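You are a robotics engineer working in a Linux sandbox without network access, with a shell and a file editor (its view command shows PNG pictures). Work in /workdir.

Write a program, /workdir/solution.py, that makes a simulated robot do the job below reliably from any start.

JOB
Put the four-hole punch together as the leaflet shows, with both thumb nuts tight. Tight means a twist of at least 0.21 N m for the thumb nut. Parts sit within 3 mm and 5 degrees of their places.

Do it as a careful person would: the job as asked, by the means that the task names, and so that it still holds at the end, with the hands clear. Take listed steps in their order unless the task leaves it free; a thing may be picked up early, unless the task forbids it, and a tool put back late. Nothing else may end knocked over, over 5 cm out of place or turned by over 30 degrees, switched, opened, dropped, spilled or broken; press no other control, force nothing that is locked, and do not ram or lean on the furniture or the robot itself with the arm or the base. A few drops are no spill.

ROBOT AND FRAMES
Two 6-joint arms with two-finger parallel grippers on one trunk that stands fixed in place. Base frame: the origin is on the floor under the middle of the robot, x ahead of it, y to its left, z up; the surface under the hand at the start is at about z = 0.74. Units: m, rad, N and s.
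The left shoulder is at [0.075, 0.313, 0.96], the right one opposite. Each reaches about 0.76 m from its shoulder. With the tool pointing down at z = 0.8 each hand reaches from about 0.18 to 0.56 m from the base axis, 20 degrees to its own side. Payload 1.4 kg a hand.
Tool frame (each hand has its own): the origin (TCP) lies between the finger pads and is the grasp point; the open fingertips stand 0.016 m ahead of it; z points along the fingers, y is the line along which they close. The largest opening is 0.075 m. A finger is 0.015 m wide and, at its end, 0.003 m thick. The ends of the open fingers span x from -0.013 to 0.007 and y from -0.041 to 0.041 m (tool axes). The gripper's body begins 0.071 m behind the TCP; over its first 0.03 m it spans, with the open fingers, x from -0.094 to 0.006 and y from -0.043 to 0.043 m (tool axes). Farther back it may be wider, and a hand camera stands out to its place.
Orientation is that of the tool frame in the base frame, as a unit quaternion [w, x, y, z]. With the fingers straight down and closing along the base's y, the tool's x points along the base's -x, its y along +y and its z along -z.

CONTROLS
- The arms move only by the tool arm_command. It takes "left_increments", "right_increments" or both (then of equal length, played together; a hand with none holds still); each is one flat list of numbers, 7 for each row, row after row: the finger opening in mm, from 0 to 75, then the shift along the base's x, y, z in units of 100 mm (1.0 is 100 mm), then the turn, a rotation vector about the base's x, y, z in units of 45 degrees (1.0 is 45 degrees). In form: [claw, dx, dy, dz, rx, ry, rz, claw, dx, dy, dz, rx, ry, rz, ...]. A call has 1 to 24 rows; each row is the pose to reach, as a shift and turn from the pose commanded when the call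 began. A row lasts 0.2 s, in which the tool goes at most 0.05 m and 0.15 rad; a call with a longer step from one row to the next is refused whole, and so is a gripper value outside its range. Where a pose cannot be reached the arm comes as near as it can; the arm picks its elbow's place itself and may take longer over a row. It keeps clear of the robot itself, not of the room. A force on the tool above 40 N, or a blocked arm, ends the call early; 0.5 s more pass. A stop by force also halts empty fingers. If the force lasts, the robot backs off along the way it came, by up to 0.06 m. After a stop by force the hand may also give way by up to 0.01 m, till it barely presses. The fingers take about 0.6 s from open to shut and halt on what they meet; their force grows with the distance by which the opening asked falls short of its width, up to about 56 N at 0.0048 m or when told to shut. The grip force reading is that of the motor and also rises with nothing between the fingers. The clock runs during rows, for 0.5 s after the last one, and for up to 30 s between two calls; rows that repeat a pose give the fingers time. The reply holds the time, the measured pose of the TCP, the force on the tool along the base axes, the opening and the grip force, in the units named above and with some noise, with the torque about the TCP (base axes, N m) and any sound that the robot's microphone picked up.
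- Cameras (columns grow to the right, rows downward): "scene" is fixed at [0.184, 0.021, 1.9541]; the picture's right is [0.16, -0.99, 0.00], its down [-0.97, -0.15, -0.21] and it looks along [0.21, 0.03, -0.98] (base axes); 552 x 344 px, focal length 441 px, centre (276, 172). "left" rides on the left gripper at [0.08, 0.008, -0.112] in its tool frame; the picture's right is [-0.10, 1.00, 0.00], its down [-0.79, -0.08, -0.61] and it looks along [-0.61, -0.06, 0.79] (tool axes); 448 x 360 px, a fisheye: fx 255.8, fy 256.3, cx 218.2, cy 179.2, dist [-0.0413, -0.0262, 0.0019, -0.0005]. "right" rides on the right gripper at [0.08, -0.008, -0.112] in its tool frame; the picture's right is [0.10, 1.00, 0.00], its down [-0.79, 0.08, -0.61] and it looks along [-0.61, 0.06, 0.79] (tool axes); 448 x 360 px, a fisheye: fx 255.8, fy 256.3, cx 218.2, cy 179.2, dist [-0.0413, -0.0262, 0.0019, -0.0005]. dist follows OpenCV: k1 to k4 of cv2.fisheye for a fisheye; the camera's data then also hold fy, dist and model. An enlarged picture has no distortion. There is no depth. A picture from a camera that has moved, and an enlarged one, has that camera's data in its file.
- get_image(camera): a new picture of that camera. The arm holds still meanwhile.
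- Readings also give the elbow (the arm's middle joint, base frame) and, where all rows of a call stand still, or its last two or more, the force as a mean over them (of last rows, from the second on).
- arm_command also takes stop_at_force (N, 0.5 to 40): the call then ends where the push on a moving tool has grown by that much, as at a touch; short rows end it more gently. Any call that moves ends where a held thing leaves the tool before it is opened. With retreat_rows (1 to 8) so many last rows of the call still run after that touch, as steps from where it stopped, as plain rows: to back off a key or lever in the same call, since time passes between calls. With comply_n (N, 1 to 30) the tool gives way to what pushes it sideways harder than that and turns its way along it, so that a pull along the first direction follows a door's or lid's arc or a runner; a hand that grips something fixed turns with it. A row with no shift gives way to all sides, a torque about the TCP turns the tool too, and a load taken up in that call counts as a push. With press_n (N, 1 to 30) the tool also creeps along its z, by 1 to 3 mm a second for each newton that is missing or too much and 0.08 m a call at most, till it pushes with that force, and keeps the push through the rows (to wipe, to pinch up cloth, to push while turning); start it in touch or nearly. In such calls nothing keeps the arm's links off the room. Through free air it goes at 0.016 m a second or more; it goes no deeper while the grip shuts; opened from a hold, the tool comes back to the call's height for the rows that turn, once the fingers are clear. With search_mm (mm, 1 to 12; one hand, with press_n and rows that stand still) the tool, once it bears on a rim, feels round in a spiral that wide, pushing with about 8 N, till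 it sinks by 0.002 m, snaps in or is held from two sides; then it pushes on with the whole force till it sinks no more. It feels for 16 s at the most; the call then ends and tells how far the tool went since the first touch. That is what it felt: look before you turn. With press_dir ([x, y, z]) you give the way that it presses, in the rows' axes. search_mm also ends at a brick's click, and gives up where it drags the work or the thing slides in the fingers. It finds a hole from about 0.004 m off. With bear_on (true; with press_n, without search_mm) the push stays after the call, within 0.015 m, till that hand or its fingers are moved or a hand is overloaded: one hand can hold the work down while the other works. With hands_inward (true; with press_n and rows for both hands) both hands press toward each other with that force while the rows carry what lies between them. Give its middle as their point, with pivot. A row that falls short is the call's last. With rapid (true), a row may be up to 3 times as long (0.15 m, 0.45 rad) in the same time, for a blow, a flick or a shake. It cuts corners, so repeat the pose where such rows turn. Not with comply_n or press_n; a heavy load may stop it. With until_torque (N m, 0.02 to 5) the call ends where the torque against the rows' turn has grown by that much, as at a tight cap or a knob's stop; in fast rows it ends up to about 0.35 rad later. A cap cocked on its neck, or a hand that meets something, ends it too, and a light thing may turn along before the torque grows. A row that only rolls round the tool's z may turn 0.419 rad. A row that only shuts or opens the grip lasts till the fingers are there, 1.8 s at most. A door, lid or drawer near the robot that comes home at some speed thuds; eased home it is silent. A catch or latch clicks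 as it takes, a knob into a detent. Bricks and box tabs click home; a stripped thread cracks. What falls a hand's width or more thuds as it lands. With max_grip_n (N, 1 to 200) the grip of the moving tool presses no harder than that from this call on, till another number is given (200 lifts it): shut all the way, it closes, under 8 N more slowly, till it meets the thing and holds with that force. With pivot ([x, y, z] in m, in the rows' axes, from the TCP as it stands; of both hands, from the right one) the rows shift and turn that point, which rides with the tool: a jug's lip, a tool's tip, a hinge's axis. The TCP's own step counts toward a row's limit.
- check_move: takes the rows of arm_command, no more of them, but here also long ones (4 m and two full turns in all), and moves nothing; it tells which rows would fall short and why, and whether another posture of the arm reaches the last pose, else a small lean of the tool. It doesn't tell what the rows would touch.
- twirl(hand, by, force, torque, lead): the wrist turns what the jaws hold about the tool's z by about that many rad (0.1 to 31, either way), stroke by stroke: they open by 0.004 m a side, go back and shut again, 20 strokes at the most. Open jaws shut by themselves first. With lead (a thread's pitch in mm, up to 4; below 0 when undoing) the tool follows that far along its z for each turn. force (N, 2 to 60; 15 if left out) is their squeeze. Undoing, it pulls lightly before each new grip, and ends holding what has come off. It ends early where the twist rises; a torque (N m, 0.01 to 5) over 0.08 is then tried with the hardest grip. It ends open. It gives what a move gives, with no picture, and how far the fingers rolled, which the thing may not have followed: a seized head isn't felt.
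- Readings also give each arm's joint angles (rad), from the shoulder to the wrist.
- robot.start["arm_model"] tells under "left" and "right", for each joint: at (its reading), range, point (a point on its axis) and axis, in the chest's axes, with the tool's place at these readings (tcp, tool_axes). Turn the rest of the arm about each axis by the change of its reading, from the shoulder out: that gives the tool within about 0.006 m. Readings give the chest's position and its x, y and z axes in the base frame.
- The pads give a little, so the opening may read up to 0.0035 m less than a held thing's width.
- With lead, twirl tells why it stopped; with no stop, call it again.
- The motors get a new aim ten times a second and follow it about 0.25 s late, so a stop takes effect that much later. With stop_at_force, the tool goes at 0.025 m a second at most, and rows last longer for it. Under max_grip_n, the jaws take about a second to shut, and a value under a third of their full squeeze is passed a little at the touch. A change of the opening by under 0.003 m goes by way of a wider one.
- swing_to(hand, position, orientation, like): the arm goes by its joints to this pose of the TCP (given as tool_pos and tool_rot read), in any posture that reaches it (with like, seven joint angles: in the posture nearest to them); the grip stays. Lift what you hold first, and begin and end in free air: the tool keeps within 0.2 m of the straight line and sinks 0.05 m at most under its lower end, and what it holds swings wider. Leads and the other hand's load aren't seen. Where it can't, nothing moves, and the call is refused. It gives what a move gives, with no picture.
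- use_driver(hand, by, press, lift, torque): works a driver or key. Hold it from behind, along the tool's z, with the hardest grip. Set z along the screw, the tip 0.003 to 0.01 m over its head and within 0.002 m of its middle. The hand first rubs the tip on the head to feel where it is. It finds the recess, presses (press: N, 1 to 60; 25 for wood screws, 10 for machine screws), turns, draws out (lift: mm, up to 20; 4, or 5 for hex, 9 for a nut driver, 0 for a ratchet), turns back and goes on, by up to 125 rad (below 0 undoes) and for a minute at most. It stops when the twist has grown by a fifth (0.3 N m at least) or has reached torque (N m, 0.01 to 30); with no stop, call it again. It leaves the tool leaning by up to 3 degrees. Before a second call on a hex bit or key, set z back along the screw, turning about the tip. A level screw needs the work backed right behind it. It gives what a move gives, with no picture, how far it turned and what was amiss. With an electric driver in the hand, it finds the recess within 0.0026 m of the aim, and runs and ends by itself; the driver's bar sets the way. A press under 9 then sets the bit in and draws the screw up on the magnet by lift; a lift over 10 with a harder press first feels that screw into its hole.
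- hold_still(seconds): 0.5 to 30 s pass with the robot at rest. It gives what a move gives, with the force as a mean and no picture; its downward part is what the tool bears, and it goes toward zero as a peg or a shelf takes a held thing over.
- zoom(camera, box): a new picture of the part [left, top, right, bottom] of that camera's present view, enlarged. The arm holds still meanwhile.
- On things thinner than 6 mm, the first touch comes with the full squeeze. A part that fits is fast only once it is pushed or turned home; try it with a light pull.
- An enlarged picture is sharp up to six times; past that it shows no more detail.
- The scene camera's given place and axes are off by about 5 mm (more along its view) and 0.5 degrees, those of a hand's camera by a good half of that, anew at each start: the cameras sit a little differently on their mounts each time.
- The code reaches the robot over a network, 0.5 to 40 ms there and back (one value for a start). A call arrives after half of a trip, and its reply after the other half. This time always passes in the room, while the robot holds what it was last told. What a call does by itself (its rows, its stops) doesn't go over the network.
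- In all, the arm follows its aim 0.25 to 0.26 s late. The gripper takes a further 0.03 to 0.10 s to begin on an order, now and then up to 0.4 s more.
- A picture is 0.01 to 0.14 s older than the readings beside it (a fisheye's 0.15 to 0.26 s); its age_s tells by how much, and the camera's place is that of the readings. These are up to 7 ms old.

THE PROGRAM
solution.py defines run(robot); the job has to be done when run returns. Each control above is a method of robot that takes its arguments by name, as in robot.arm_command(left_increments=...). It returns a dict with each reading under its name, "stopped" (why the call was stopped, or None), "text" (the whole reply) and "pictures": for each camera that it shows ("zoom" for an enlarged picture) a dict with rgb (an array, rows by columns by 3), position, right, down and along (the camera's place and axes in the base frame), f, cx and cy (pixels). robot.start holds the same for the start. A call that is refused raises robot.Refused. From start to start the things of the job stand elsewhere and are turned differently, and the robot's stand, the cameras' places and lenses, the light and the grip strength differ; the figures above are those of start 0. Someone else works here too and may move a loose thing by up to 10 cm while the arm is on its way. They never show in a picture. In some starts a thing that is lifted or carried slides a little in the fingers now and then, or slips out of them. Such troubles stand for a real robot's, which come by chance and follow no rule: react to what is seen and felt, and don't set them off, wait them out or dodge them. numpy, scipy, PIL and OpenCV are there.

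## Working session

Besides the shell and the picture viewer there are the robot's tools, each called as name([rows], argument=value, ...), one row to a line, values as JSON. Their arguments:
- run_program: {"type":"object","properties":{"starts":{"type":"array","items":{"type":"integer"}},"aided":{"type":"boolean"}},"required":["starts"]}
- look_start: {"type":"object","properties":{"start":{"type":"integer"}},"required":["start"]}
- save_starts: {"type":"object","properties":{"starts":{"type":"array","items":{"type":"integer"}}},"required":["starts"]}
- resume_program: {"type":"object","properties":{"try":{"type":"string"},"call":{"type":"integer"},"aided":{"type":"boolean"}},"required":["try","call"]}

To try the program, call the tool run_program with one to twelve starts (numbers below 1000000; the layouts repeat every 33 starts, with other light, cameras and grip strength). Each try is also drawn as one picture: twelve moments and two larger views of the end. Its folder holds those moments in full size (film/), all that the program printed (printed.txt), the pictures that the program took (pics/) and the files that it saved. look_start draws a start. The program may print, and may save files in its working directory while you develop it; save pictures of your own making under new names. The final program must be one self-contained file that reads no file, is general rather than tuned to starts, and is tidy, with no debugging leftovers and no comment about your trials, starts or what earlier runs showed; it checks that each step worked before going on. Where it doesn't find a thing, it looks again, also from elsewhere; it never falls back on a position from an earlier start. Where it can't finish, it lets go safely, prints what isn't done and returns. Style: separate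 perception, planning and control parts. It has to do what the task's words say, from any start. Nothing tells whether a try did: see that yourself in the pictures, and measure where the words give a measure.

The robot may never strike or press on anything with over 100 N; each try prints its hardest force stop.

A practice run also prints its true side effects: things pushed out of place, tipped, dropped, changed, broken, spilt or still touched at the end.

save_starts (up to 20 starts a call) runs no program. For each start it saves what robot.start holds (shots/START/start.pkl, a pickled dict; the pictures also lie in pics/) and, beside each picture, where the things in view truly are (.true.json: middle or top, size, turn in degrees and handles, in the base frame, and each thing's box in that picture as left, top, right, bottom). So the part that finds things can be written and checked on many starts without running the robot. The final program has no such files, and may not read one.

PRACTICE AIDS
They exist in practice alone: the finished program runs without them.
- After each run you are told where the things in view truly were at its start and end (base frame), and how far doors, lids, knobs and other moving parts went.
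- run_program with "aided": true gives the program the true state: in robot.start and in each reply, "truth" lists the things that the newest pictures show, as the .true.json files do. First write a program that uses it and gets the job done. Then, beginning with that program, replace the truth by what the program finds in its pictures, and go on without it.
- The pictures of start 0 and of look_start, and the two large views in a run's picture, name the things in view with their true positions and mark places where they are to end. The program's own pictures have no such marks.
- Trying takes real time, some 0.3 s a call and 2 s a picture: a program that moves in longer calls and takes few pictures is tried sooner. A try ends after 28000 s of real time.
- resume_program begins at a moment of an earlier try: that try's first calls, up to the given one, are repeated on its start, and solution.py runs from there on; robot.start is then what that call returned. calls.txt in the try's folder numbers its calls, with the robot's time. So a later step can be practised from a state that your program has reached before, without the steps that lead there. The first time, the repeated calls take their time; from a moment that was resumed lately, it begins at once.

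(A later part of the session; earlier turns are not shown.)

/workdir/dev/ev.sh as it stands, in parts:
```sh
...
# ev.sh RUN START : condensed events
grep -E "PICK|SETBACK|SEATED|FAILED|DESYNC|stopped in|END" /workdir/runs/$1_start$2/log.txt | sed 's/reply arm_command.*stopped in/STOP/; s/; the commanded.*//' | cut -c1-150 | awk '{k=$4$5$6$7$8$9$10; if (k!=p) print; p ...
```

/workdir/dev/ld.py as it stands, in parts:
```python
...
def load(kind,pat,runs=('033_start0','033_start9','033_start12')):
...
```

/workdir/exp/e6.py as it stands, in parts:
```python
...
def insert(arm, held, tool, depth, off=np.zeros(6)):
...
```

```bash
cd /workdir && cat src/g_arm.py
```

```text
from f_plan import *  #DBG


# =============================================================================
# Control: one arm
# =============================================================================

class Setback(Exception):
    """Something went wrong that another try may put right."""


class Stopped(Setback):
    """The robot ended a move early."""


def picture_pose(picture):
    """The pose of a picture's camera as the robot gives it."""
    left, _, right = np.linalg.svd(np.array([picture["right"], picture["down"], picture["along"]], float).T)
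    return pose(left @ right, picture["position"])


class Arm:
    """Moves one arm by true poses, and takes pictures with its camera."""

    ROW_SHIFT, ROW_TURN, ROWS = 45 * MM, 0.13, 24
    DITHER = np.array([0.6, 0.7, -0.8, 1.0, 0.8, 0.8])
    FULL_GRIP = 200
    SLACK = np.array([0.0055, 0.0065, 0.0065, 0.008, 0.008, 0.006])
    STIFFNESS = np.array([80.0, 80.0, 80.0, 10.0, 10.0, 10.0])

    def __init__(self, robot, side):
        self.robot, self.side = robot, side
        self.reply = robot.start
        self.lens = robot.start["pictures"][side]
        self.kinematics = Kinematics(robot.start["arm_model"][side], robot.start["chest position"])
        self.given_mount = inverse(self.read) @ picture_pose(self.lens)
        self.model = ArmModel(self.kinematics, self.given_mount)
        self.outward = np.sign(self.kinematics.shoulder[1])
        self.rest = pose(tool_rotation(1.45 * self.outward, 0), [0.1, 0.6 * self.outward, 1.0])
        self.aim, self.goal, self.grip = self.read, self.tool, OPEN
        self.burden, self.trim, self.adrift, self.jolts = 0.0, np.zeros(6), False, 0

    def reading(self, name):
        return self.reply[f"{self.side}_{name}"]

    @property
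    def read(self):
        rotation = Rotation.from_quat(self.reading("tool_rot"), scalar_first=True)
        return pose(rotation.as_matrix(), self.reading("tool_pos"))

    @property
    def tool(self):
        return self.model.true(self.read)

    @property
    def opening(self):
        return self.reading("gripper_width")

    # -- moving ---------------------------------------------------------------

    def aims(self, tools, push=np.zeros(3), extra=0.0):
        """What to command so that the soft joints stand at true tool poses and exert a push.

        The extra is added to the joints' angles.
        """
        postures = self.model.posture(tools)
        torques = self.kinematics.jacobian(postures)[..., 3:] @ (push + self.burden * UP)[..., None]
        postures = postures + torques[..., 0] / self.STIFFNESS + self.trim + extra
        return self.kinematics.forward(self.kinematics.allowed(postures))

    def call(self, control, **arguments):
        try:
            self.reply = control(**arguments)
        except self.robot.Refused as refusal:
            raise Setback(f"the {self.side} arm's move was refused: {refusal}") from refusal
        if self.reply["stopped"] or "out of reach" in self.reply["text"]:
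            self.aim, self.goal, self.adrift = self.read, self.tool, True
            self.jolts += "force" in (self.reply["stopped"] or "")
            raise Stopped(f"the {self.side} arm was stopped: {self.reply['stopped'] or 'a pose is out of reach'}")

    def play(self, aims, goal, grip=None, **options):
        """Run rows through aims that lead to a true pose."""
        self.grip = self.grip if grip is None else grip
        for first in range(0, len(aims), self.ROWS):
            chunk = np.asarray(aims[first:first + self.ROWS])
            twists = twist_between(self.aim, chunk)
            rows = np.c_[np.full(len(chunk), self.grip / MM), twists[:, 3:] * 10, twists[:, :3] * 4 / np.pi]
            self.call(self.robot.arm_command, **{f"{self.side}_increments": rows.ravel().tolist()}, **options)
            self.aim = chunk[-1]
        self.goal = goal

    def swing(self, goal):
        """Go by the joints to a true pose; this also tells the robot afresh where the aim is."""
        aim = self.aims(goal)
        quaternion = Rotation.from_matrix(aim[:3, :3]).as_quat(scalar_first=True)
        self.call(self.robot.swing_to, hand=self.side, position=aim[:3, 3].tolist(), orientation=quaternion.tolist(),
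                  like=self.kinematics.readings(self.kinematics.backward(aim)).tolist())
        self.aim, self.goal, self.adrift = aim, goal, False

    def paced(self, path, speeds):
        """Rows along a dense path of aims that start and end gently."""
        path = np.concatenate([self.aim[None], path])
        twists = twist_between(path[:-1], path[1:])
        cost = np.maximum(np.linalg.norm(twists[:, 3:], axis=1) / np.minimum(self.ROW_SHIFT, 0.2 * speeds),
                          np.linalg.norm(twists[:, :3], axis=1) / self.ROW_TURN)
        way = np.r_[0, np.cumsum(cost + 1e-9)]
        pace = np.ones(int(np.ceil(way[-1])) + 1)
        pace[[0, -1]] = 0.5
        marks = np.cumsum(pace) / pace.sum() * way[-1]
        index = np.clip(np.searchsorted(way, marks) - 1, 0, len(twists) - 1)
        part = (marks - way[index]) / (way[index + 1] - way[index])
        return twisted(path[index], twists[index] * part[:, None])

    def follow(self, path, speed=0.15, grip=None, settle=False, press=0.0, **options):
        """Move along a dense path of true poses, pressing down with a force, and come to rest.

        To settle, every joint is rocked ever less about its aim, so that friction leaves it there.
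        """
        outstretched = self.model.outstretched(path)
        rows = self.paced(self.aims(path, -press * UP), np.where(outstretched, min(speed, 0.09), speed))
        rocking = 0.015 * np.repeat((-1.0) ** np.arange(8) * np.linspace(1, 0.25, 8), 2) if settle else [0.0]
        rocking = np.r_[rocking, np.zeros(5 if outstretched[-10:].any() else 1)]
        rest = self.aims(path[-1], -press * UP, np.outer(rocking, self.DITHER))
        self.play(np.concatenate([rows, rest]), path[-1], grip, **options)

    def glide(self, goal, speed=0.08, **options):
        """Move straight to a true pose."""
        self.follow(line(self.goal, goal), speed, **options)

    def rise(self, height, speed=0.08, **options):
        self.glide(raised(self.goal, height), speed, **options)

    def trace(self, tools, pushes=np.zeros(3), **options):
        """Go through true poses, one in each row, aiming ahead by what the joints' friction keeps back."""
        postures = self.kinematics.allowed(self.model.posture(np.concatenate([self.goal[None], tools])))
        lead = self.SLACK * np.clip(np.gradient(postures, axis=0)[1:] / 5e-4, -1, 1)
        aims = self.aims(tools, pushes, lead)
        self.play(np.concatenate([aims, aims[-1:]]), tools[-1], **options)

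    def land(self, goal, speed=0.04, press=0.0):
        """Move straight and closely to a true pose nearby, ending with a push."""
        twist = twist_between(self.goal, goal)
        rows = 2 + int(max(np.linalg.norm(twist[3:]) / (0.2 * speed), np.linalg.norm(twist[:3]) / 0.05))
        parts = np.arange(1, rows + 1)[:, None] / rows
        self.trace(twisted(self.goal, parts * twist), -press * parts ** 3 * UP)

    def travel(self, goal, relief, load=None, **options):
        """Go over everything on the table to a true pose; the load is a part at its pose in the tool frame."""
        points = [Gripper.finger_skin(OPEN), Gripper.body_skin(self.model.mount)]
        if load:
            points.append(carry(load.place, load.shape.skin))
        path = route(self.model, relief, self.goal, goal, np.vstack(points))
        self.follow(path, 0.17 if load else 0.22, **options)
        lag = self.kinematics.backward(self.aim) - self.kinematics.backward(self.read)
        if self.adrift or np.abs(lag).max() > 0.12:
            log('DESYNC', twist_between(self.aim, self.read) * 1e3, self.kinematics.backward(self.aim), self.kinematics.backward(self.read))  #DBG
            self.swing(goal)

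    def park(self, relief):
        if np.linalg.norm(self.goal[:3, 3] - self.rest[:3, 3]) > 0.08:
            self.travel(self.rest, relief)

    def pause(self, seconds=0.5):
        self.reply = self.robot.hold_still(seconds=seconds)

    def set_grip(self, grip, **options):
        self.play([self.aim], self.goal, grip, **options)

    def balance(self):
        """Make up for what a load still draws the settled joints off their aim."""
        miss = self.kinematics.allowed(self.model.posture(self.goal)) - self.kinematics.backward(self.read)
        log('balance', miss * 1e3, 'weight', self.burden + miss[1:4] * self.STIFFNESS[1:4] / self.kinematics.jacobian(self.model.posture(self.goal))[1:4, 5])  #DBG
        if strain(self.model, self.goal) < 8:
            self.trim = self.trim + miss.clip(-0.05, 0.05)

    def feel(self, touch, pivot, radius, press, drag, swing=0.0, rows=47):
        """Rub a held part on its seat in a widening spiral, so that it drops in.

        The tool pose of the first touch is given; the part also swings about the upright through the pivot.
        The push leans ahead by the drag that the rubbing is expected to meet.
        """
        row = np.arange(rows)
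        size = np.clip(np.minimum((row + 1) / (rows - 4), (rows - 2 - row) / 3), 0, 1)
        shifts = radius * size[:, None] * about(2, row * 2 * np.pi / 9)[..., 0]
        turns = shift(pivot) @ pose(about(2, swing * size * np.sin(row * 2 * np.pi / 5.6))) @ shift(-pivot)
        drags = drag * unit(np.gradient(shifts, axis=0)) * (size > 0)[:, None]
        self.trace(shift(shifts) @ turns @ touch, drags - press * UP)

    def wiggle(self, goal, size, press, rows=0):
        """Move slowly down to a true pose, to and fro in ever new directions, so that a sliding part doesn't catch."""
        twist = twist_between(self.goal, goal)
        rows = max(rows, 4 + int(np.linalg.norm(twist[3:]) / (1.3 * MM)))
        row = np.arange(1, rows + 1)
        sizes = size * np.sin(row * 2 * np.pi / 5) * (row < rows - 1)
        shifts = sizes[:, None] * about(2, 0.15 * row - goal[2, 3] / (6 * MM))[..., 0]
        parts = np.minimum(row * 1.3 * MM / np.linalg.norm(twist[3:]), 1)
        self.trace(shift(shifts) @ twisted(self.goal, parts[:, None] * twist), -press * UP)

    def is_held_back(self):
        """Pull up lightly; if the hand doesn't come up, ease off again and return True."""
        before = self.tool
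        self.land(raised(before, 9 * MM), 0.02)
        log('  pull %.1f' % ((self.tool - before)[2, 3] * 1e3))  #DBG
        if self.tool[2, 3] - before[2, 3] > 3.2 * MM:
            return False
        self.land(before)
        return True

    def release(self, opening):
        """Take all strain off the joints where they stand, and open the fingers."""
        self.burden, self.trim = 0.0, np.zeros(6)
        self.glide(self.tool, 0.05)
        self.set_grip(opening, max_grip_n=self.FULL_GRIP)

    # -- looking --------------------------------------------------------------

    def zoom(self, box):
        return self.robot.zoom(camera=self.side, box=[float(edge) for edge in box])["pictures"]["zoom"]

    def shoot(self, boxes):
        pictures = [self.zoom(box) for box in boxes]
        read = picture_pose(pictures[-1]) @ inverse(self.given_mount)
        if np.abs(self.kinematics.backward(self.aim) - self.kinematics.backward(read) - self.trim).max() > 0.03: log('LAG', (self.kinematics.backward(self.aim) - self.kinematics.backward(read)) * 1e3, 'elbow %.2f' % self.kinematics.backward(self.aim)[2])  #DBG
        return Shot(self.model, self.kinematics.backward(read), self.opening, pictures)

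    def box_around(self, point, width):
        """The square of the fisheye picture that takes in so wide a field around a point."""
        x, y, z = carry(inverse(self.tool @ self.model.mount), point)
        angle = min(np.arctan2(np.hypot(x, y), z), 1.2)
        bent = angle * np.polyval(np.r_[self.lens["dist"][::-1], 1], angle ** 2)
        middle = np.array([self.lens["cx"], self.lens["cy"]]) + self.lens["f"] * bent * unit(np.array([x, y]))
        size = np.array(np.shape(self.lens["rgb"])[1::-1])
        half = np.clip(self.lens["f"] * np.arctan2(width / 2, np.linalg.norm([x, y, z])), 38, 140)
        middle = np.clip(middle, half, size - half)
        return np.r_[middle - half, middle + half]

    def look(self, point, width):
        return self.shoot([self.box_around(point, width)])

    def pose_at(self, bearing, radius, height, yaw, pitch):
        """A tool pose given from the shoulder, with angles counted toward the arm's own side."""
        x, y, _ = self.kinematics.shoulder + radius * about(2, self.outward * bearing)[:, 0]
        return pose(tool_rotation(self.outward * (bearing + yaw), pitch), [x, y, height])
```

```bash
cd /workdir && awk '/PICK handle/{f=1} f' runs/042_start23/log.txt | grep -v "balance\|  gap\|LAG" | cut -c1-210 | head -90
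```

```text
 1466   45  886 PICK handle bar left [ 379.4 -189.4  750. ] tilt 0 cost 9.5 pitch 45 elbow 0.51 final
 1481   45  892  bar 0.99 415 [-0.2  5.9 -5.2  5.6 -1.   0.9]
 1481   45  892  bar 0.97 436 [ 0.3 -1.7  1.6  2.9  0.6 -0.5]
 1481   45  892  delta [ 0.1  4.2 -3.6  8.4 -0.5  0.4] no truth
 1489   45  895  closed 0.0318 55.2 miss [ -7.2   8.4 -10.4   0.4  -0.4   0.7]
 1491   45  897  held [ 0.8  0.  10.3] [-0.8 -8.9 -6.2 -2.3 -0.2 -0.4] 0.97 no truth
 1498   45  900  ref 0.80 3605 [-3.3 -8.3 -2.4  1.2 -2.9 -0.2]
 1501   45  902  held [-1.4 -0.1  9.8] [-0.5  0.6 -3.9 -0.7  0.4  1. ] 0.92 no truth
 1501   45  903  slid 0.00 -> 0.00 [ 20.5 -21.9   0.2]
 1501   45  903  ref 0.00 0 [0. 0. 0. 0. 0. 0.]
 1504   45  906  held [-1.4 -0.1  9.8] [-2.2 19.  -6.5 -1.9 -0.3  2.3] 0.83 no truth
 1505   45  907   sound [1.5 1. ] ray [ 64.7 -68.6 -33.3] slide [-0.  0.]
 1510   45  908   settled [ -4.2 -11.8  -2.5   1.2   1.7  13.2]
 1511   45  910  held [-3.4 -0.4 12.3] [-1.8 15.2 -6.3 -1.2  0.4  1.1] 0.90 no truth
 1523   45  914  held [-3.4 -0.4 12.3] [-0.6 13.7 -1.8 -0.5  0.4  0.1] 0.77 no truth
 1525   45  916  held [-3.4 -0.4 12.3] [-0.9 16.4  0.9 -1.4  0.2  1.4] 0.82 no truth
 1525   46  917  slid 0.00 -> 0.00 [ 20.5 -21.9   0.3]
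 1525   46  917  ref 0.00 0 [0. 0. 0. 0. 0. 0.]
 1528   46  920  held [-3.4 -0.4 12.3] [-0.5 13.  -2.  -1.2  0.5  0.8] 0.79 no truth
 1529   46  921   sound [ 6.1 -1.8] ray [ 64.6 -69.5 -31.6] slide [-0.  0.]
 1534   46  922   settled [ -1.7 -14.   -4.1   6.5   1.8  13.1]
 1535   46  924  in hand wide 0.73 -> 1.00 [-0.3 16.4  1.2 -5.   0.2  5.3]
 1535   46  924  held [-3.4 -0.4 12.3] [-0.3 16.4  1.2 -5.   0.2  5.3] 1.00 no truth
 1547   46  928  held [-8.5 -0.2 17.7] [-1.  -0.6 -3.2 -0.9  0.3  0.8] 0.98 no truth
 1548   46  930  held [-8.5 -0.2 17.7] [-0.8  0.1  0.7 -0.2  0.   0.2] 1.00 no truth
 1548   46  931  slid 0.00 -> 0.00 [ 20.5 -21.9   1. ]
 1548   46  931  ref 0.00 0 [0. 0. 0. 0. 0. 0.]
 1552   46  934  held [-8.5 -0.2 17.7] [-0.6 -0.1  0.2 -0.2  0.   0.1] 0.83 no truth
 1553   46  935   sound [15.7  1.6] ray [ 65.  -69.8 -30.1] slide [-0.  0.]
 1558   46  936   settled [-3.2 -4.8 -7.5 -2.7 -0.2 13.2]
 1559   46  938  held [-8.5 -0.2 17.7] [ 0.6 -1.3  2.4 -0.1 -0.2 -0.1] 1.00 no truth
 1571   46  942  held [-8.5 -0.2 17.7] [-0.8 -0.   1.1  0.6 -0.  -0.6] 0.81 no truth
 1572   46  944  held [-8.5 -0.2 17.7] [ 0.2 -1.9  1.   0.7 -0.  -1. ] 0.99 no truth
 1572   46  945  slid 0.00 -> 0.00 [ 20.4 -21.8   2.4]
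 1572   46  945  ref 0.00 0 [0. 0. 0. 0. 0. 0.]
 1576   46  948  held [-8.5 -0.2 17.7] [ 0.  -1.   2.1 -0.1 -0.1  0. ] 1.00 no truth
 1577   46  949   sound [10.1 -1.2] ray [ 66.3 -71.1 -23.5] slide [-0.  0.]
 1582   46  950   settled [-3.1 -6.6 -5.9  9.9  0.  12.4]
 1583   46  952  held [-8.5 -0.2 17.7] [-0.2 -0.8  0.7 -0.9 -0.   0.9] 1.00 no truth
 1595   46  956  held [-8.5 -0.2 17.7] [ 0.  -1.5  1.5  0.7 -0.1 -0.9] 0.98 no truth
 1597   46  958  held [-8.5 -0.2 17.7] [ 0.  -0.1  3.9 -0.2 -0.3  0.2] 0.98 no truth
 1597   46  959  slid 0.00 -> 0.00 [ 20.4 -21.8   3.4]
 1597   46  959  ref 0.00 0 [0. 0. 0. 0. 0. 0.]
 1600   47  962  held [-8.5 -0.2 17.7] [-0.2 -0.2  3.4 -0.2 -0.2  0.2] 1.00 no truth
 1601   47  963   sound [ 9.1 -2.3] ray [ 66.8 -71.8 -19.5] slide [-0.  0.]
 1606   47  964   settled [-3.3 -6.4 -2.3 -5.2 -0.3 11.8]
 1607   47  966  held [-8.5 -0.2 17.7] [ 0.2 -0.2  4.3 -0.2 -0.3  0.1] 1.00 no truth
 1619   47  970  held [-8.5 -0.2 17.7] [-0.4 -0.6  1.4  0.6 -0.1 -0.7] 0.91 no truth
 1621   47  972  held [-8.5 -0.2 17.7] [ 0.1 -0.5  4.5  0.6 -0.3 -0.7] 0.93 no truth
 1621   47  973  slid 0.00 -> 0.00 [ 20.3 -21.7   4.5]
 1621   47  973  ref 0.00 0 [0. 0. 0. 0. 0. 0.]
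 1624   47  976  held [-8.5 -0.2 17.7] [ 0.1 -0.6  3.3 -0.1 -0.2  0.1] 1.00 no truth
 1626   47  977   sound [14.3 -0.8] ray [ 67. -72. -18.] slide [-0.  0.]
 1630   47  978   settled [  1.1 -10.7  -3.9   6.4   0.2  12.7]
 1631   47  980  held [-8.5 -0.2 17.7] [ 0.  -0.5  3.8 -0.1 -0.3  0.1] 1.00 no truth
 1643   47  984  held [-8.5 -0.2 17.7] [ 0.  -0.4  4.2  0.6 -0.3 -0.7] 0.96 no truth
 1645   47  986  held [-8.5 -0.2 17.7] [-0.  -0.5  3.4 -0.1 -0.3  0.1] 1.00 no truth
 1645   47  987  slid 0.00 -> 0.00 [ 20.1 -21.5   5.9]
 1645   47  987  ref 0.00 0 [0. 0. 0. 0. 0. 0.]
 1648   47  990  held [-8.5 -0.2 17.7] [-0.  -0.5  4.1  0.6 -0.3 -0.7] 1.00 no truth
 1649   47  991   sound [13.7 -2.3] ray [ 67.6 -72.6 -12.8] slide [-0.  0.]
 1654   47  992   settled [ -1.4 -10.7  -1.2  17.5   0.8  12.8]
 1655   47  994  held [-8.5 -0.2 17.7] [-0.2 -0.8  1.9 -0.1 -0.2  0.1] 0.96 no truth
 1668   47  998  held [-8.5 -0.2 17.7] [-0.1 -0.5  3.4 -0.1 -0.3  0.1] 1.00 no truth
 1669   47 1000  held [-8.5 -0.2 17.7] [-0.2 -1.   1.5 -0.1 -0.1  0.1] 1.00 no truth
 1669   47 1001  slid 0.00 -> 0.00 [ 19.8 -21.2   7.4]
 1669   47 1001  ref 0.00 0 [0. 0. 0. 0. 0. 0.]
 1672   48 1004  held [-8.5 -0.2 17.7] [-0.1 -0.8  1.6 -0.1 -0.2  0. ] 0.97 no truth
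 1674   48 1005   sound [14.  -2.8] ray [ 67.9 -73.   -7.8] slide [-0.  0.]
 1678   48 1006   settled [ -1.2 -11.4  -6.1  -7.2  -0.4  11.9]
 1680   48 1008  held [-8.5 -0.2 17.7] [-0.3 -0.4  1.4 -0.1 -0.1  0.1] 0.91 no truth
 1692   48 1012  held [-8.5 -0.2 17.7] [-0.2 -0.8  1.4 -0.1 -0.1  0. ] 1.00 no truth
 1693   48 1013 SETBACK the handle bar doesn't go into its seat
 1694   48 1015  held [-8.5 -0.2 17.7] [-0.2 -1.2  1.7  1.4 -0.1 -1.6] 0.97 no truth
 1702   48 1018  held [-8.5 -0.2 17.7] [-0.6 -1.5 -0.5  0.6 -0.1 -0.8] 0.95 no truth
 1738   49 1072 spot base 0.63 [406. 106.] -48
 1738   50 1072 punch fits ['0.67', '0.46', '0.66'] [-0.  -0.   2.3 -0.3  0.  -0. ]
 1742   50 1074  ref 0.77 1742 [  2.7 -13.7  -8.3   2.2  -1.9  -1. ]
 1745   50 1076  ref 0.68 1493 [-4.5 10.  10.1  0.5  1.   0.6]
 1745   51 1076  seat wide 0.69 -> 0.64 [23.  -7.3 -0.   0.1  0.6  0.4] [-60.4  25.8  -0.9  -0.2  -2.2 -22.6]
 1745   51 1076  done pin 197 2 0.69 [23.  -7.3 -0.   0.1  0.6  0.4] True no truth
 1748   52 1078  ref 0.74 2076 [  1.  -23.3 -18.9   2.4  -0.7  -1. ]
 1751   52 1080  ref 0.69 2124 [ 1.8  3.8  8.6  1.1  1.2 -1.6]
 1751   52 1080  seat wide 0.56 -> 0.62 [31.3 -4.6  0.1 -0.1  3.4  1.9] [-151.2   93.6   -3.8   -4.1   -3.9  -19.6]
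 1751   52 1080  done pin 200 2 0.56 [31.3 -4.6  0.1 -0.1  3.4  1.9] True no truth
 1755   53 1082  ref 0.77 2427 [ 0.   4.5  8.3 -0.7 -1.7  0.9]
 1755   54 1082  seat wide 0.61 -> 0.63 [ 33.7 -20.    0.1   0.8   0.8   1.1] [131.8 -77.3  -3.6   4.6   6.9 -21.9]
 1755   54 1082  done pin 202 3 0.61 [ 33.7 -20.    0.1   0.8   0.8   1.1] True no truth
 1758   54 1084  ref 0.73 2018 [ -0.3 -19.4 -13.5   3.9  -1.1  -0.4]
 1761   55 1086  ref 0.74 2135 [ 2.1 -1.4  1.6 -0.7  2.5 -2.5]
```

```bash
cd /workdir && awk '/PICK handle/{f++} f>=2' runs/042_start23/log.txt | grep -v "balance\|LAG" | cut -c1-170 | sed 's/ no truth//' | grep -v " held \[ *-*[0-9. -]*\] \[.*\] \(1.00\|0.9\)" | head -70; ls runs/042_start23/dbg | tail -30 | tr '\n' ' '
```

```text
 1766   56 1090 PICK handle bar left [510. 270. 750.] tilt 0 cost 1.3 pitch 8 elbow 1.01 final
 1771   56 1094  bar 0.93 587 [-0.1  4.1  2.3 -7.9  2.1  2.2]
 1771   56 1094  bar 0.94 554 [ 0.1  4.7  0.6 -0.  -0.1 -2.3]
 1771   56 1094  delta [ 0.   8.8  3.  -7.9  1.9 -0.1]
 1778   56 1097  closed 0.0315 54.9 miss [ 2.   2.5 -3.3  0.2 -0.9  2.4]
 1787   56 1102  ref 0.80 5564 [  3.1 -10.6  -2.6   1.2  -1.7  -1. ]
 1790   57 1105  slid 1.00 -> 1.00 [ 2.1 -2.2  0. ]
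 1790   57 1105  ref 1.00 436 [-0.9  0.   0.6  0.4  0.4 -0.9]
 1793   57 1108   gap [7.1 9.8] [ 2.7  8.5  3.6 -1.2 -4.1  8.4] [1.6, -0.8, 4.3]
 1794   57 1109   sound [1.1 3.8] ray [ 41.2 -43.2 -80.2] slide [-0.  0.]
 1799   57 1110   settled [ 3.1  0.2  3.6 -0.4  2.8 14.2]
 1800   57 1112   gap [4.9 6.1] [1.6 3.8 3.5 0.2 2.1 5.5] [1.9, -0.9, 3.3]
 1812   57 1116   gap [4.8 6. ] [1.9 3.8 0.8 0.4 3.2 5.4] [1.0, -1.2, 3.6]
 1814   57 1119  slid 1.00 -> 1.00 [ 6.2 -6.6 -0. ]
 1814   57 1119  ref 1.00 430 [-1.3  0.2  0.6 -0.3 -0.2 -2.2]
 1818   57 1122   gap [8.7 7.8] [ 1.  -2.6  0.1 -0.4 -4.6  8.2] [1.4, -1.1, 3.5]
 1819   57 1123   sound [2.7 1.8] ray [ 40.8 -42.9 -80.6] slide [-0.  0.]
 1824   57 1124   settled [ 2.8  1.   4.7  3.4  1.5 11.6]
 1825   57 1126   gap [5.4 6. ] [4.4 1.8 7.5 3.5 1.6 5.7] [0.9, -1.3, 2.8]
 1837   57 1130   gap [4.7 5.6] [-2.2  3.1  4.3  2.9  3.7  5.1] [0.9, -3.1, 5.2]
 1839   58 1133  ref 1.00 435 [-1.5  0.3  0.7  0.6  0.6 -2. ]
 1842   58 1136   gap [6.8 8.2] [ 0.6  4.6  1.9 -0.9 -3.9  7.5] [1.5, -1.5, 4.1]
 1844   58 1137   sound [0.8 2.2] ray [ 41.1 -43.3 -80.2] slide [-0.  0.]
 1848   58 1138   settled [-0.7 -0.7  1.8 -3.3  2.1 14.1]
 1850   58 1140   gap [6.1 5.8] [-0.7 -0.7  1.8 -3.   2.4  6. ] [1.6, -1.7, 5.2]
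 1862   58 1144   gap [5.6 6.2] [-0.   1.9  8.2 -3.7  3.9  5.9] [-1.4, -0.1, 2.1]
 1864   58 1147  slid 1.00 -> 1.00 [ 4.1 -4.4 -0. ]
 1864   58 1147  ref 1.00 436 [-1.   0.2 -0.  -0.4 -0.3 -1.9]
 1867   58 1150   gap [9.3 7.8] [-1.  -4.6  3.6  1.  -4.9  8.6] [-0.6, 1.0, 2.1]
 1869   58 1151   sound [3.3 1.8] ray [ 40.6 -42.9 -80.7] slide [-0.  0.]
 1873   58 1152   settled [ 2.  -0.8  3.8  8.9  2.9 12.6]
 1874   58 1154   gap [5.9 5.6] [ 2.  -0.8  3.8  9.6  2.2  5.7] [0.5, -0.1, 2.1]
 1887   59 1158   gap [4.6 6.9] [0.7 7.3 6.3 3.9 2.5 5.7] [1.6, -0.9, 2.3]
 1888   59 1161  ref 1.00 438 [-0.6  0.7 -0.9 -0.  -0.  -1.8]
 1892   59 1164   gap [8.8 7.6] [ 1.7 -3.8  2.   2.2 -5.1  8.2] [1.6, 0.0, 3.3]
 1893   59 1165   sound [2.8 1.6] ray [ 40.9 -43.3 -80.4] slide [-0.  0.]
 1898   59 1166   settled [ 2.6 -0.   0.2 -7.5  2.3 13.9]
 1899   59 1168   gap [6.2 6.2] [ 2.6 -0.1  0.2 -7.   2.1  6.2] [1.6, -1.9, 3.4]
 1911   59 1172   gap [4.1 6. ] [ 2.1  6.1  2.  -9.   3.   5. ] [0.4, -0.9, 2.4]
 1913   59 1175  slid 1.00 -> 1.00 [-3.1  3.3 -0. ]
 1913   60 1175  ref 1.00 419 [-0.8  0.6 -0.4  0.   0.  -1.8]
 1916   60 1178   gap [8.3 7.8] [ 3.5 -1.6  0.6  1.1 -5.4  8.1] [1.7, 0.1, 2.5]
 1918   60 1179   sound [2.3 1.8] ray [ 41.  -43.6 -80.1] slide [-0.  0.]
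 1922   60 1180   settled [ 1.  -3.2  2.2  3.   1.5 12.8]
 1924   60 1182   gap [5.7 5.8] [-0.5  0.4  2.1  1.8  1.5  5.7] [1.5, -0.4, 3.0]
 1936   60 1186   gap [4.4 5.7] [-1.7  4.1  0.1 -0.4  2.9  5. ] [2.2, -0.8, 4.2]
 1938   60 1189  slid 1.00 -> 1.00 [ 4.1 -4.4  0. ]
 1938   60 1189  ref 1.00 423 [-0.9  0.5 -0.3  0.1  0.2 -1.8]
 1941   60 1192   gap [9.3 7.5] [ 0.6 -5.6  0.5  0.8 -5.4  8.4] [1.4, -1.1, 4.0]
 1943   60 1193   sound [3.3 1.5] ray [ 41.  -43.7 -80.1] slide [-0.  0.]
 1947   60 1194   settled [ 2.3 -3.3  2.4 13.4  2.2 13.5]
 1949   60 1196   gap [4.5 5.4] [ 1.5  2.9  6.9 11.7  1.5  5. ] [1.8, -1.1, 3.6]
 1961   60 1200   gap [0.7 0.2] [ 1.2 -1.6  8.7  8.9  3.3  0.5] [0.7, -1.3, -0.1]
 1965   60 1204  slid 0.99 -> 0.99 [-2.   2.2 -0. ]
 1965   61 1204  ref 0.99 545 [-0.1  0.5 -2.7 -3.6  2.6 -1. ]
 1969   61 1206  ref 0.68 4457 [ 6.9 -8.5  3.3  3.4 -1.  -1.5]
 1969   61 1206  done handle bar 249 2 0.83 [ 6.8 -6.5  4.3 -0.7 -0.7  1.3] True
 1969   61 1206 SEATED handle bar
 1973   61 1207 END peak 240
 1973   61 1207 CHECKPOINT end call 1207
ref0146.pkl ref0147.pkl ref0151.pkl ref0153.pkl ref0158.pkl ref0163.pkl ref0168.pkl ref0173.pkl ref0178.pkl ref0183.pkl ref0188.pkl ref0195.pkl ref0196.pkl ref0198.pkl ref0199.pkl ref0201.pkl ref0203.pkl ref0204.pkl ref0206.pkl ref0207.pkl ref0211.pkl ref0213.pkl ref0218.pkl ref0223.pkl ref0228.pkl ref0233.pkl ref0238.pkl ref0243.pkl ref0247.pkl ref0248.pkl 
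```

```bash
cd /workdir && ls runs/042_start23/dbg | grep -v pkl | tail -75 | tr '\n' ' '; cat dev/ld.py | head -60; cat src/c_vision.py | sed -n 150,326p
```

```text
0174_held.jpg 0175_held.jpg 0176_held.jpg 0177_held.jpg 0178_ref.jpg 0179_held.jpg 0180_held.jpg 0181_held.jpg 0182_held.jpg 0183_ref.jpg 0184_held.jpg 0185_held.jpg 0186_held.jpg 0187_held.jpg 0188_ref.jpg 0189_held.jpg 0190_held.jpg 0191_held.jpg 0192_held.jpg 0193_held.jpg 0195_ref.jpg 0196_ref.jpg 0197_done.jpg 0198_ref.jpg 0199_ref.jpg 0200_done.jpg 0201_ref.jpg 0202_done.jpg 0203_ref.jpg 0204_ref.jpg 0205_done.jpg 0206_ref.jpg 0207_ref.jpg 0208_done.jpg 0209_pre.jpg 0210_held.jpg 0211_ref.jpg 0212_held.jpg 0213_ref.jpg 0214_held.jpg 0215_held.jpg 0216_held.jpg 0217_held.jpg 0218_ref.jpg 0219_held.jpg 0220_held.jpg 0221_held.jpg 0222_held.jpg 0223_ref.jpg 0224_held.jpg 0225_held.jpg 0226_held.jpg 0227_held.jpg 0228_ref.jpg 0229_held.jpg 0230_held.jpg 0231_held.jpg 0232_held.jpg 0233_ref.jpg 0234_held.jpg 0235_held.jpg 0236_held.jpg 0237_held.jpg 0238_ref.jpg 0239_held.jpg 0240_held.jpg 0241_held.jpg 0242_held.jpg 0243_ref.jpg 0244_held.jpg 0245_held.jpg 0246_held.jpg 0247_ref.jpg 0248_ref.jpg 0249_done.jpg import sys; sys.path.insert(0,'/workdir/dev'); import lib, close, glob
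from sol import *
import sol
def load(kind,pat,runs=('033_start0','033_start9','033_start12')):
    out=[]
    for run in runs:
        scene=close.load(run); M={a.side=='left':a.model for a in scene.arms}
        for f in sorted(glob.glob('runs/%s/dbg/%s*.pkl'%(run,pat))):
            D=pickle.load(open(f,'rb'))
            if kind is None or D.get('kind')==kind:
                if 'shots' in D: D['shots']=[Shot(M[bool(l)],p,o,pics) for l,p,o,pics in D['shots']]
                D['file']=f; D['scene']=scene; D['n']=int(f[-8:-4]); D['run']=run[4:]; out.append(D)
    return out
def sheet(ims,cols=4,size=400):
    ims=[cv2.resize(i,(size,size)) for i in ims]; ims+=[0*ims[0]]*(-len(ims)%cols)
    cv2.imwrite('/tmp/w/s.png',np.vstack([np.hstack(ims[i:i+cols]) for i in range(0,len(ims),cols)])[:,:,::-1])
def draw(v,shape,place,text='',others=()):
    im=v.rgb.copy()
    for u in Trace.of(v,shape,place,others).pixels: cv2.circle(im,(int(u[0]),int(u[1])),1,(255,0,255),-1)
    cv2.putText(im,text,(3,16),0,.55,(255,0,0),1); return im
    def faint(self):
        """The strength of an edge that just stands out from the grain."""
        return max(0.008, 2.5 * float(np.median(self._gradient[0][::4, ::4])))

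    def edge_maps(self, scale):
        """For each direction, a map (shrunk by the scale) of how near such an edge lies."""
        if scale not in self._edge_maps:
            strength, cosine, sine = self._gradient
            clear = strength ** 2 / (strength ** 2 + (2 * self.faint) ** 2)
            maps = []
            for angle in np.arange(self.DIRECTIONS) * 2 * np.pi / self.DIRECTIONS:
                agree = np.maximum(cosine * float(np.cos(angle)) + sine * float(np.sin(angle)), 0)
                pooled = cv2.dilate(clear * agree ** 3, np.ones((scale, scale), np.uint8),
                                    anchor=(0, 0))[::scale, ::scale]
                maps.append(cv2.GaussianBlur(pooled, (3, 3), 0.7))
            self._edge_maps[scale] = np.array(maps)
        return self._edge_maps[scale]

    def nearest_edges(self, pixels, normals, reach):
        """The offset along each normal to the most likely edge, and that edge's strength."""
        steps = np.arange(-np.ceil(reach) - 2, np.ceil(reach) + 3)
        lines = (pixels[:, None] + normals[:, None] * steps[:, None]).astype(np.float32)
        profile = cv2.remap(self.smooth, lines[..., 0], lines[..., 1], cv2.INTER_LINEAR,
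                            borderMode=cv2.BORDER_REPLICATE)
        slope = np.sqrt(np.square(profile[:, 2:] - profile[:, :-2]).sum(2)) / 2
        before, here, after = slope[:, :-2], slope[:, 1:-1], slope[:, 2:]
        merit = np.sqrt(here) * np.exp(-0.5 * (steps[2:-2] / reach) ** 2) * (here >= before) * (here >= after)
        index = np.arange(len(pixels)), merit.argmax(1)
        before, here, after = before[index], here[index], after[index]
        offsets = steps[2:-2][index[1]] + 0.5 * (before - after) / np.minimum(before - 2 * here + after, -1e-9)
        _, cosine, sine = self._gradient
        found = pixels + normals * offsets[:, None]
        agree = (self.at(cosine, found) * (normals[:, 0] ** 2 - normals[:, 1] ** 2)
                 + self.at(sine, found) * 2 * normals[:, 0] * normals[:, 1])
        return offsets, here * (merit[index] > 0) * (agree > 0.5)


@dataclass
class Trace:
    """The points of a shape's edges that one view can show."""

    view: View
    points: np.ndarray
    pixels: np.ndarray
    normals: np.ndarray
    lengths: np.ndarray

    @classmethod
    def of(cls, view, shape, place, others=()):
        points, steps = shape.edges(carry(inverse(place), view.eye))
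        points, steps = carry(place, points), steps @ place[:3, :3].T
        keep = view.shows(view.project(points)) & (view.local(points)[:, 2] > 0.02)
        points, steps = points[keep], steps[keep]
        for other in others:
            if len(points) and view.takes_in(other):
                keep = ~other.hides(points, view.eye)
                points, steps = points[keep], steps[keep]
        along = view.project(points + steps / 2) - view.project(points - steps / 2)
        return cls(view, points, view.project(points), unit(along)[:, ::-1] * [-1, 1],
                   np.linalg.norm(along, axis=1))

    def thinned(self, most):
        step = 1 + len(self.points) // most
        return Trace(self.view, self.points[::step], self.pixels[::step], self.normals[::step],
                     self.lengths[::step] * step)

    def support(self, pixels, tolerance):
        """The length of edge that the picture bears out, for each of many places of the points."""
        scale = int(np.clip(np.ceil(tolerance / self.view.pixel_size(self.points.mean(0))), 2, 12))
        maps = self.view.edge_maps(scale)
        angles = np.arctan2(self.normals[:, 1], self.normals[:, 0])
        bins = np.round(angles / np.pi * len(maps)).astype(int) % len(maps)
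        cells = np.clip((pixels + 0.5) / scale, 0, np.array(maps.shape[:0:-1]) - 1).astype(int)
        return maps[bins, cells[..., 1], cells[..., 0]] @ self.lengths

    def gradient(self):
        """How far each point moves along its normal, in pixels, for a shift in space."""
        local = self.view.local(self.points)
        slope = (self.normals * local[:, :2]).sum(1) / local[:, 2]
        return (np.c_[self.normals, -slope] * self.view.focal / local[:, 2:]) @ self.view.camera[:3, :3].T


@dataclass
class Fit:
    """A pose found from edges, how well they fix it, and the share of them that was there."""

    place: np.ndarray
    information: np.ndarray
    share: float
    length: float


def edge_scores(views, shape, place, twists, step, others=()):
    """How well the pictures' edges agree with the shape at each of many nearby poses."""
    total, weight = np.zeros(len(twists)), 1e-9
    moves = twisted(place, twists) @ inverse(place)
    for view in views:
        trace = Trace.of(view, shape, place, others).thinned(250)
        if len(trace.points):
            points = trace.points @ moves[:, :3, :3].transpose(0, 2, 1) + moves[:, None, :3, 3]
            total += trace.support(view.project(points), step)
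            weight += trace.lengths.sum()
    return total / weight


def refine(views, shape, place, spread, reach, others=(), expected=None):
    """Fit a shape's pose to the edges that lie within reach of it.

    The spread holds the standard deviations, in turn and shift, of the pose around the expected one,
    or else is the inverse of their covariance.
    """
    expected = place if expected is None else expected
    prior = spread if np.ndim(spread) == 2 else np.diag(1 / np.square(spread))
    fit = Fit(place, np.zeros((6, 6)), 0.0, 0.0)
    for part in (1, 0.6, 0.35, 0.2, 0):
        rows = []
        for view in views:
            trace = Trace.of(view, shape, fit.place, others)
            if len(trace.points):
                size = view.pixel_size(trace.points.mean(0))
                span = max(2.0, 0.3 * MM / size, part * reach / size)
                offsets, strengths = view.nearest_edges(trace.pixels, trace.normals, span)
                gradient = trace.gradient()
                trust = np.clip(strengths / view.faint - 0.7, 0, 2) / 2
                rows.append(np.c_[np.cross(trace.points - fit.place[:3, 3], gradient), gradient, offsets,
                                  trust, trace.lengths, np.full(len(trust), span), np.full(len(trust), size)])
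        if not rows:
            break
        rows = np.vstack(rows)
        jacobian, (offsets, trust, lengths, spans, sizes) = rows[:, :6], rows[:, 6:].T
        worth = trust * lengths / np.maximum(8, 3 * MM / sizes) / np.maximum(1, 0.15 * MM / sizes) ** 2
        pull = prior @ twist_between(fit.place, expected)
        twist = np.zeros(6)
        for softness in (1.0, 0.5, 0.3, 0.25, 0.25):
            errors = offsets - jacobian @ twist
            weights = worth / (1 + (errors / np.maximum(0.7, softness * spans)) ** 2)
            information = jacobian.T @ (jacobian * weights[:, None])
            twist = np.linalg.solve(information + prior, jacobian.T @ (weights * offsets) + pull)
        found = (trust > 0.15) & (np.abs(errors) < np.maximum(1.2, 0.35 * MM / sizes))
        fit = Fit(twisted(fit.place, twist), information, lengths @ found / lengths.sum(), lengths @ sizes)
    return fit


def locate(views, shape, place, spread, reach, others=(), swing=0.0, level=True):
    """Find a shape that lies within reach of a pose, turned about z by no more than the swing."""
    while reach > 2.5 * MM:
        step = reach / 5
        shifts = np.arange(-5, 6) * step
        count = int(np.ceil(swing * 0.12 / step))
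        twists = grid([0], [0], np.linspace(-swing, swing, 2 * count + 1), shifts, shifts, [0] if level else shifts)
        scores = edge_scores(views, shape, place, twists, step, others)
        scores *= 1 - 0.03 * np.sum(twists[:, 3:] ** 2, 1) / reach ** 2
        place = twisted(place, twists[scores.argmax()])
        reach, swing = 1.1 * step, swing / max(count, 1)
    return refine(views, shape, place, spread, max(reach, 2 * MM), others)


def locate_coil(views, place, spread, shifts, others=()):
    """Find a spring by its wire at one of some shifts from a pose; it may be spun any way."""
    coil, twists, starts = Coil(), np.c_[0 * shifts, shifts], []
    for spun in place @ pose(about(2, np.arange(8) * np.pi / 4)):
        scores = edge_scores(views, coil, spun, twists, 0.5 * MM, others)
        starts.append((scores.max(), twisted(spun, twists[scores.argmax()])))
    starts.sort(key=lambda start: -start[0])
    return max((refine(views, coil, start, spread, MM, others) for _, start in starts[:4]), key=lambda fit: fit.share)


def table_colour(views):
    """The colour of the table: the commonest light one over its middle."""
    spots = grid(np.linspace(0.28, 0.66, 40), np.linspace(-0.55, 0.55, 100), [TABLE])
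    colours = []
    for view in views:
        pixels = view.project(spots)
        colours.append(view.at(view.rgb, pixels[view.shows(pixels)]).astype(float))
    colours = np.vstack(colours)
    brightness = colours.sum(1)
    return np.median(colours[brightness >= np.percentile(brightness, 50)], 0)
```

```bash
cd /workdir && cat > /tmp/h1.py <<'EOF'
import sys; sys.path.insert(0,'/workdir/dev')
from ld import *
import os
fs=[]
for s in (20,21,23,25,26,27):
    run='042_start%d'%s
    for f in sorted(glob.glob('runs/%s/dbg/pre*.pkl'%run))[-3:]:
        D=pickle.load(open(f,'rb'))
        if D.get('kind')=='handle bar':
            n=int(f[-8:-4]); g='runs/%s/dbg/%04d_pre.jpg'%(run,n)
            if os.path.exists(g): fs.append(g)
print(fs)
ims=[cv2.resize(cv2.imread(f),(640,320)) for f in fs]
ims+=[0*ims[0]]*(len(ims)%2)
cv2.imwrite('/tmp/w/s.png',np.vstack([np.hstack(ims[i:i+2]) for i in range(0,len(ims),2)]))
EOF
OMP_NUM_THREADS=1 python3 /tmp/h1.py
```

```text
['runs/042_start20/dbg/0176_pre.jpg', 'runs/042_start20/dbg/0235_pre.jpg', 'runs/042_start23/dbg/0149_pre.jpg', 'runs/042_start23/dbg/0209_pre.jpg', 'runs/042_start26/dbg/0155_pre.jpg', 'runs/042_start27/dbg/0150_pre.jpg']
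```

View /tmp/w/s.png

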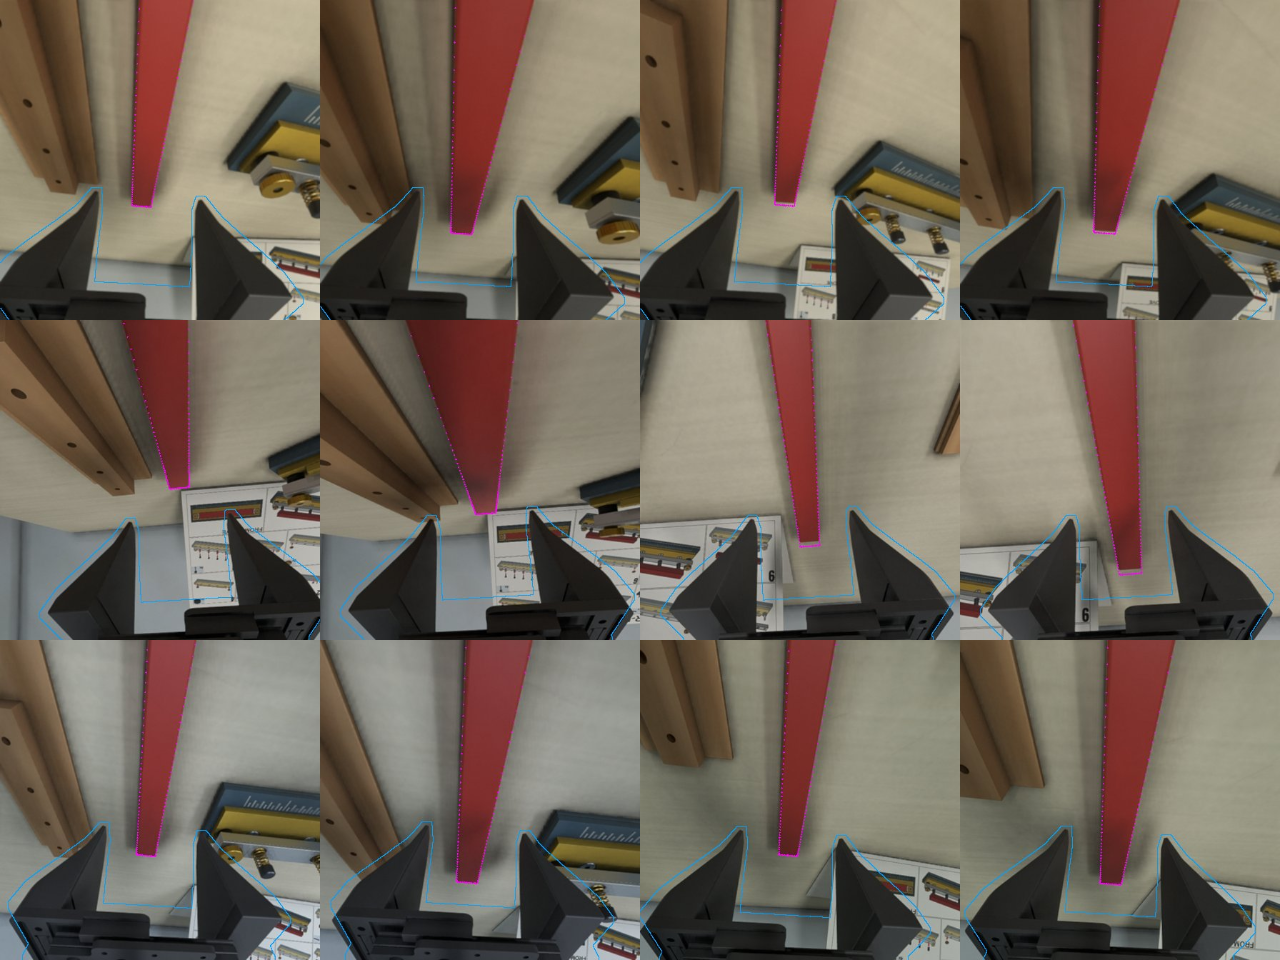

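```bash
cd /workdir && grep -n "def rel" -A8 dev/dbg.py; for s in 20 21 25 26 27 29 30 31; do echo "== $s"; awk '/PICK handle/{f=1} f' runs/042_start$s/log.txt | sed 's/ no truth//' | awk '/PICK/{print; h=0} / delta/{print} / held /{if(h<1)print; h++; last=$0} /  gap/{g=$0} /sound/{so=$0} /done handle/{print last; print so; print g; print}' | cut -c16-130; done
```

```text
62:def rel(arm, tool, held):
63-    place = tool @ held.place; t = twist_between(place, arm.tool @ held.place); R = place[:3, :3] if not held.kind.small else about(2, yaw_of(tool) + np.pi)
64-    return np.r_[t[:3] @ R, t[3:] @ R] * 1e3
65-def which_start(robot):
66-    T = robot.start.get('truth') or []; P = np.array([t['centre'] for t in T]); best = (9, -1)
67-    for s in range(20):
68-        import json; Q = json.load(open('/workdir/dev/starts.json'))[str(s)]
69-        d = np.median(np.linalg.norm(P[:, None] - np.array(Q), axis=2).min(1)); best = min(best, (d, s))
70-    return best[1]
== 20
 PICK handle bar right [ 444.4 -276.8  750. ] tilt 0 cost 3.0 pitch 23 elbow 1.93 final
  delta [-1.5 12.6  1.   4.  -1.3 -1.3]
  held [-0.2  0.   9.2] [ 1.2 -8.2  0.4 -2.5  0.1  1.4] 0.99
 PICK handle bar right [ 405. -270.  750.] tilt 0 cost 3.3 pitch 23 elbow 2.10 final
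  delta [-4.4 16.2  2.7 -2.9  0.  -0.3]
  held [-0.3  0.   9.2] [ 0.6 -5.5  3.7  1.5  0.2  1. ] 0.99
== 21
 PICK handle bar right [ 671.3 -439.9  750. ] tilt 0 cost 2.2 pitch 35 elbow 0.67 rake
  delta [-1.1 -8.   0.3 -0.1 -0.2  0.1]
 PICK handle bar right [ 645.8 -445.9  750.5] tilt 0 cost 23.3 pitch 53 elbow 0.47 relay
  delta [-1.  -0.4 23.5 -7.2 -4.2 -2.2]
  held [-0.7  0.  25.3] [ 3.4  2.8  3.7 -1.4  0.3  1.2] 0.98
 PICK handle bar right [300. -30. 750.] tilt 0 cost 1.6 pitch 8 elbow 1.70 final
  delta [ 5.   0.3  3.1 -1.3 -5.5  3. ]
  held [-1.   0.   8.6] [ 0.1 -0.   0.2 -0.   0.1  1.4] 1.00
  held [ 0.4 -0.4  8. ] [-0.9 -2.9  2.9  0.9  0.2  0.6] 1.00
   sound [0.8 2.1] ray [ -6.1  57.6 -81.5] slide [ 0. -0.]
   gap [0.3 0.7] [-2.6  1.2  2.7 -4.  -0.8  0.5] [1.7, 0.4, 2.3]
  done handle bar 169 2 0.78 [18.8  1.3 -1.2 -1.1  0.1  0.4] True
== 25
 PICK handle bar right [ 466.7 -351.8  750. ] tilt 0 cost 3.5 pitch 23 elbow 1.68 final
  delta [-1.4 11.1  2.   2.8  0.1  0.2]
  held [-0.2 -0.   7.5] [ 1.1 -9.5  1.3 -2.8  0.1  2.8] 0.98
  held [-2.9  0.1 10.3] [ 0.5 -1.5 -1.5 -0.7  0.2  0.6] 0.96
   sound [-0.2 -0.7] ray [ -7.9  77.4 -62.8] slide [ 0. -0.]
   gap [-0.7 -0. ] [-1.8  2.3 -1.1  3.  -0.9 -0.4] [-1.5, -0.5, -0.1]
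  done handle bar 158 2 0.89 [10.3 -2.4  0.6 -1.2  0.4  0.4] True
== 26
 PICK handle bar right [ 341.5 -211.   750. ] tilt 0 cost 2.3 pitch 15 elbow 2.12 final
  delta [-0.6  9.1 -0.9  1.7 -0.   1. ]
  held [-1.  -0.   8.6] [ 0.5 -2.6  0.5 -1.4  0.2  1.4] 1.00
  held [-2.4  0.2 10. ] [-1.  -6.4 -0.6 -2.  -0.4 -1.6] 0.98
   sound [0.  0.1] ray [-10.   67.  -73.5] slide [ 0. -0.]
   gap [ 0.  -0.3] [-7.2 -1.1 -0.2  0.7  0.2 -0.1] [1.3, 2.4, 1.1]
  done handle bar 164 2 0.77 [ 2.7 -1.6  4.1 -0.4  0.5  0.4] True
== 27
 PICK handle bar right [ 528.7 -217.8  750. ] tilt 0 cost 2.6 pitch 15 elbow 1.16 final
  delta [-0.4  4.1  3.   0.4  1.4 -0. ]
  held [-1.9  0.   8.2] [ 0.5 10.   1.4 -0.7  0.2  1.3] 1.00
  held [-2.7  0.2  9.6] [-0.7 -6.1  0.8 -1.  -0.4 -1.5] 0.98
   sound [ 0.9 -1.3] ray [ -1.6  69.4 -72. ] slide [ 0. -0.]
   gap [1.  0.2] [ 1.5 -2.6 -2.3  0.4 -1.6  0.6] [-0.3, 1.1, 0.2]
  done handle bar 159 2 0.90 [16.4 -1.1 -5.  -0.7  0.7  0.4] True
== 29
 PICK handle bar right [ 506.9 -196.7  750. ] tilt 0 cost 6.5 pitch 38 elbow 1.80 final
  delta [-0.9  6.6 -5.8  8.9  1.2 -1.9]
  held [-0.1  0.   9.6] [ 0.7 -5.6 -2.7 -3.1  0.2  2. ] 1.00
  held [-3.1  0.2 11.6] [ 0.5 12.   0.6  1.3  0.  -1.2] 0.98
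   sound [ 1.2 -1.2] ray [ -5.7  89.8 -43.5] slide [ 0. -0.]
   gap [ 1.7 -0.8] [-5.  -8.2  2.7  8.5  1.4  0.5] [0.8, 0.5, 1.3]
  done handle bar 156 2 0.88 [13.5 -5.9  4.8  1.   1.1  0.8] True
== 30
 PICK handle bar right [ 479.1 -340.3  750. ] tilt 0 cost 2.5 pitch 15 elbow 1.46 final
  delta [-0.3 14.1  2.8  1.6 -0.7  0.8]
  held [-1.   0.   9.5] [ 0.3 -3.8  1.   0.1  0.1  1.2] 1.00
  held [-0.9  0.1 10.7] [-0.7 -3.4  0.6 -0.2 -0.4 -0.6] 0.99
   sound [-1.5  1.7] ray [ -9.2  67.3 -73.3] slide [ 0. -0.]
   gap [-0.1  0.3] [-8.8  1.2  1.7 -0.6 -1.5  0.1] [0.6, 0.5, 2.5]
  done handle bar 202 2 0.89 [13.3 -0.3 -1.1  0.7  1.2  0.3] True
== 31
 PICK handle bar right [ 419.9 -242.4  750. ] tilt 0 cost 4.0 pitch 23 elbow 1.94 final
  delta [-0.4  6.4 -0.8  2.3  1.2 -0.3]
  held [-2.6 -0.   9. ] [ 1.2 -7.7  1.8 -1.   0.2  1.1] 0.99
  held [-3.5  0.2 10.1] [-0.5  3.7 -0.7  0.7 -0.3 -1.2] 0.96
   sound [ 1.5 -1.2] ray [ -5.9  75.4 -65.4] slide [ 0. -0.]
   gap [ 1.7 -0. ] [-7.6 -5.4  1.3 -0.9 -1.   0.8] [0.4, 0.7, 1.1]
  done handle bar 157 2 0.88 [15.5  2.3  9.2 -0.  -0.8  0.4] True
```

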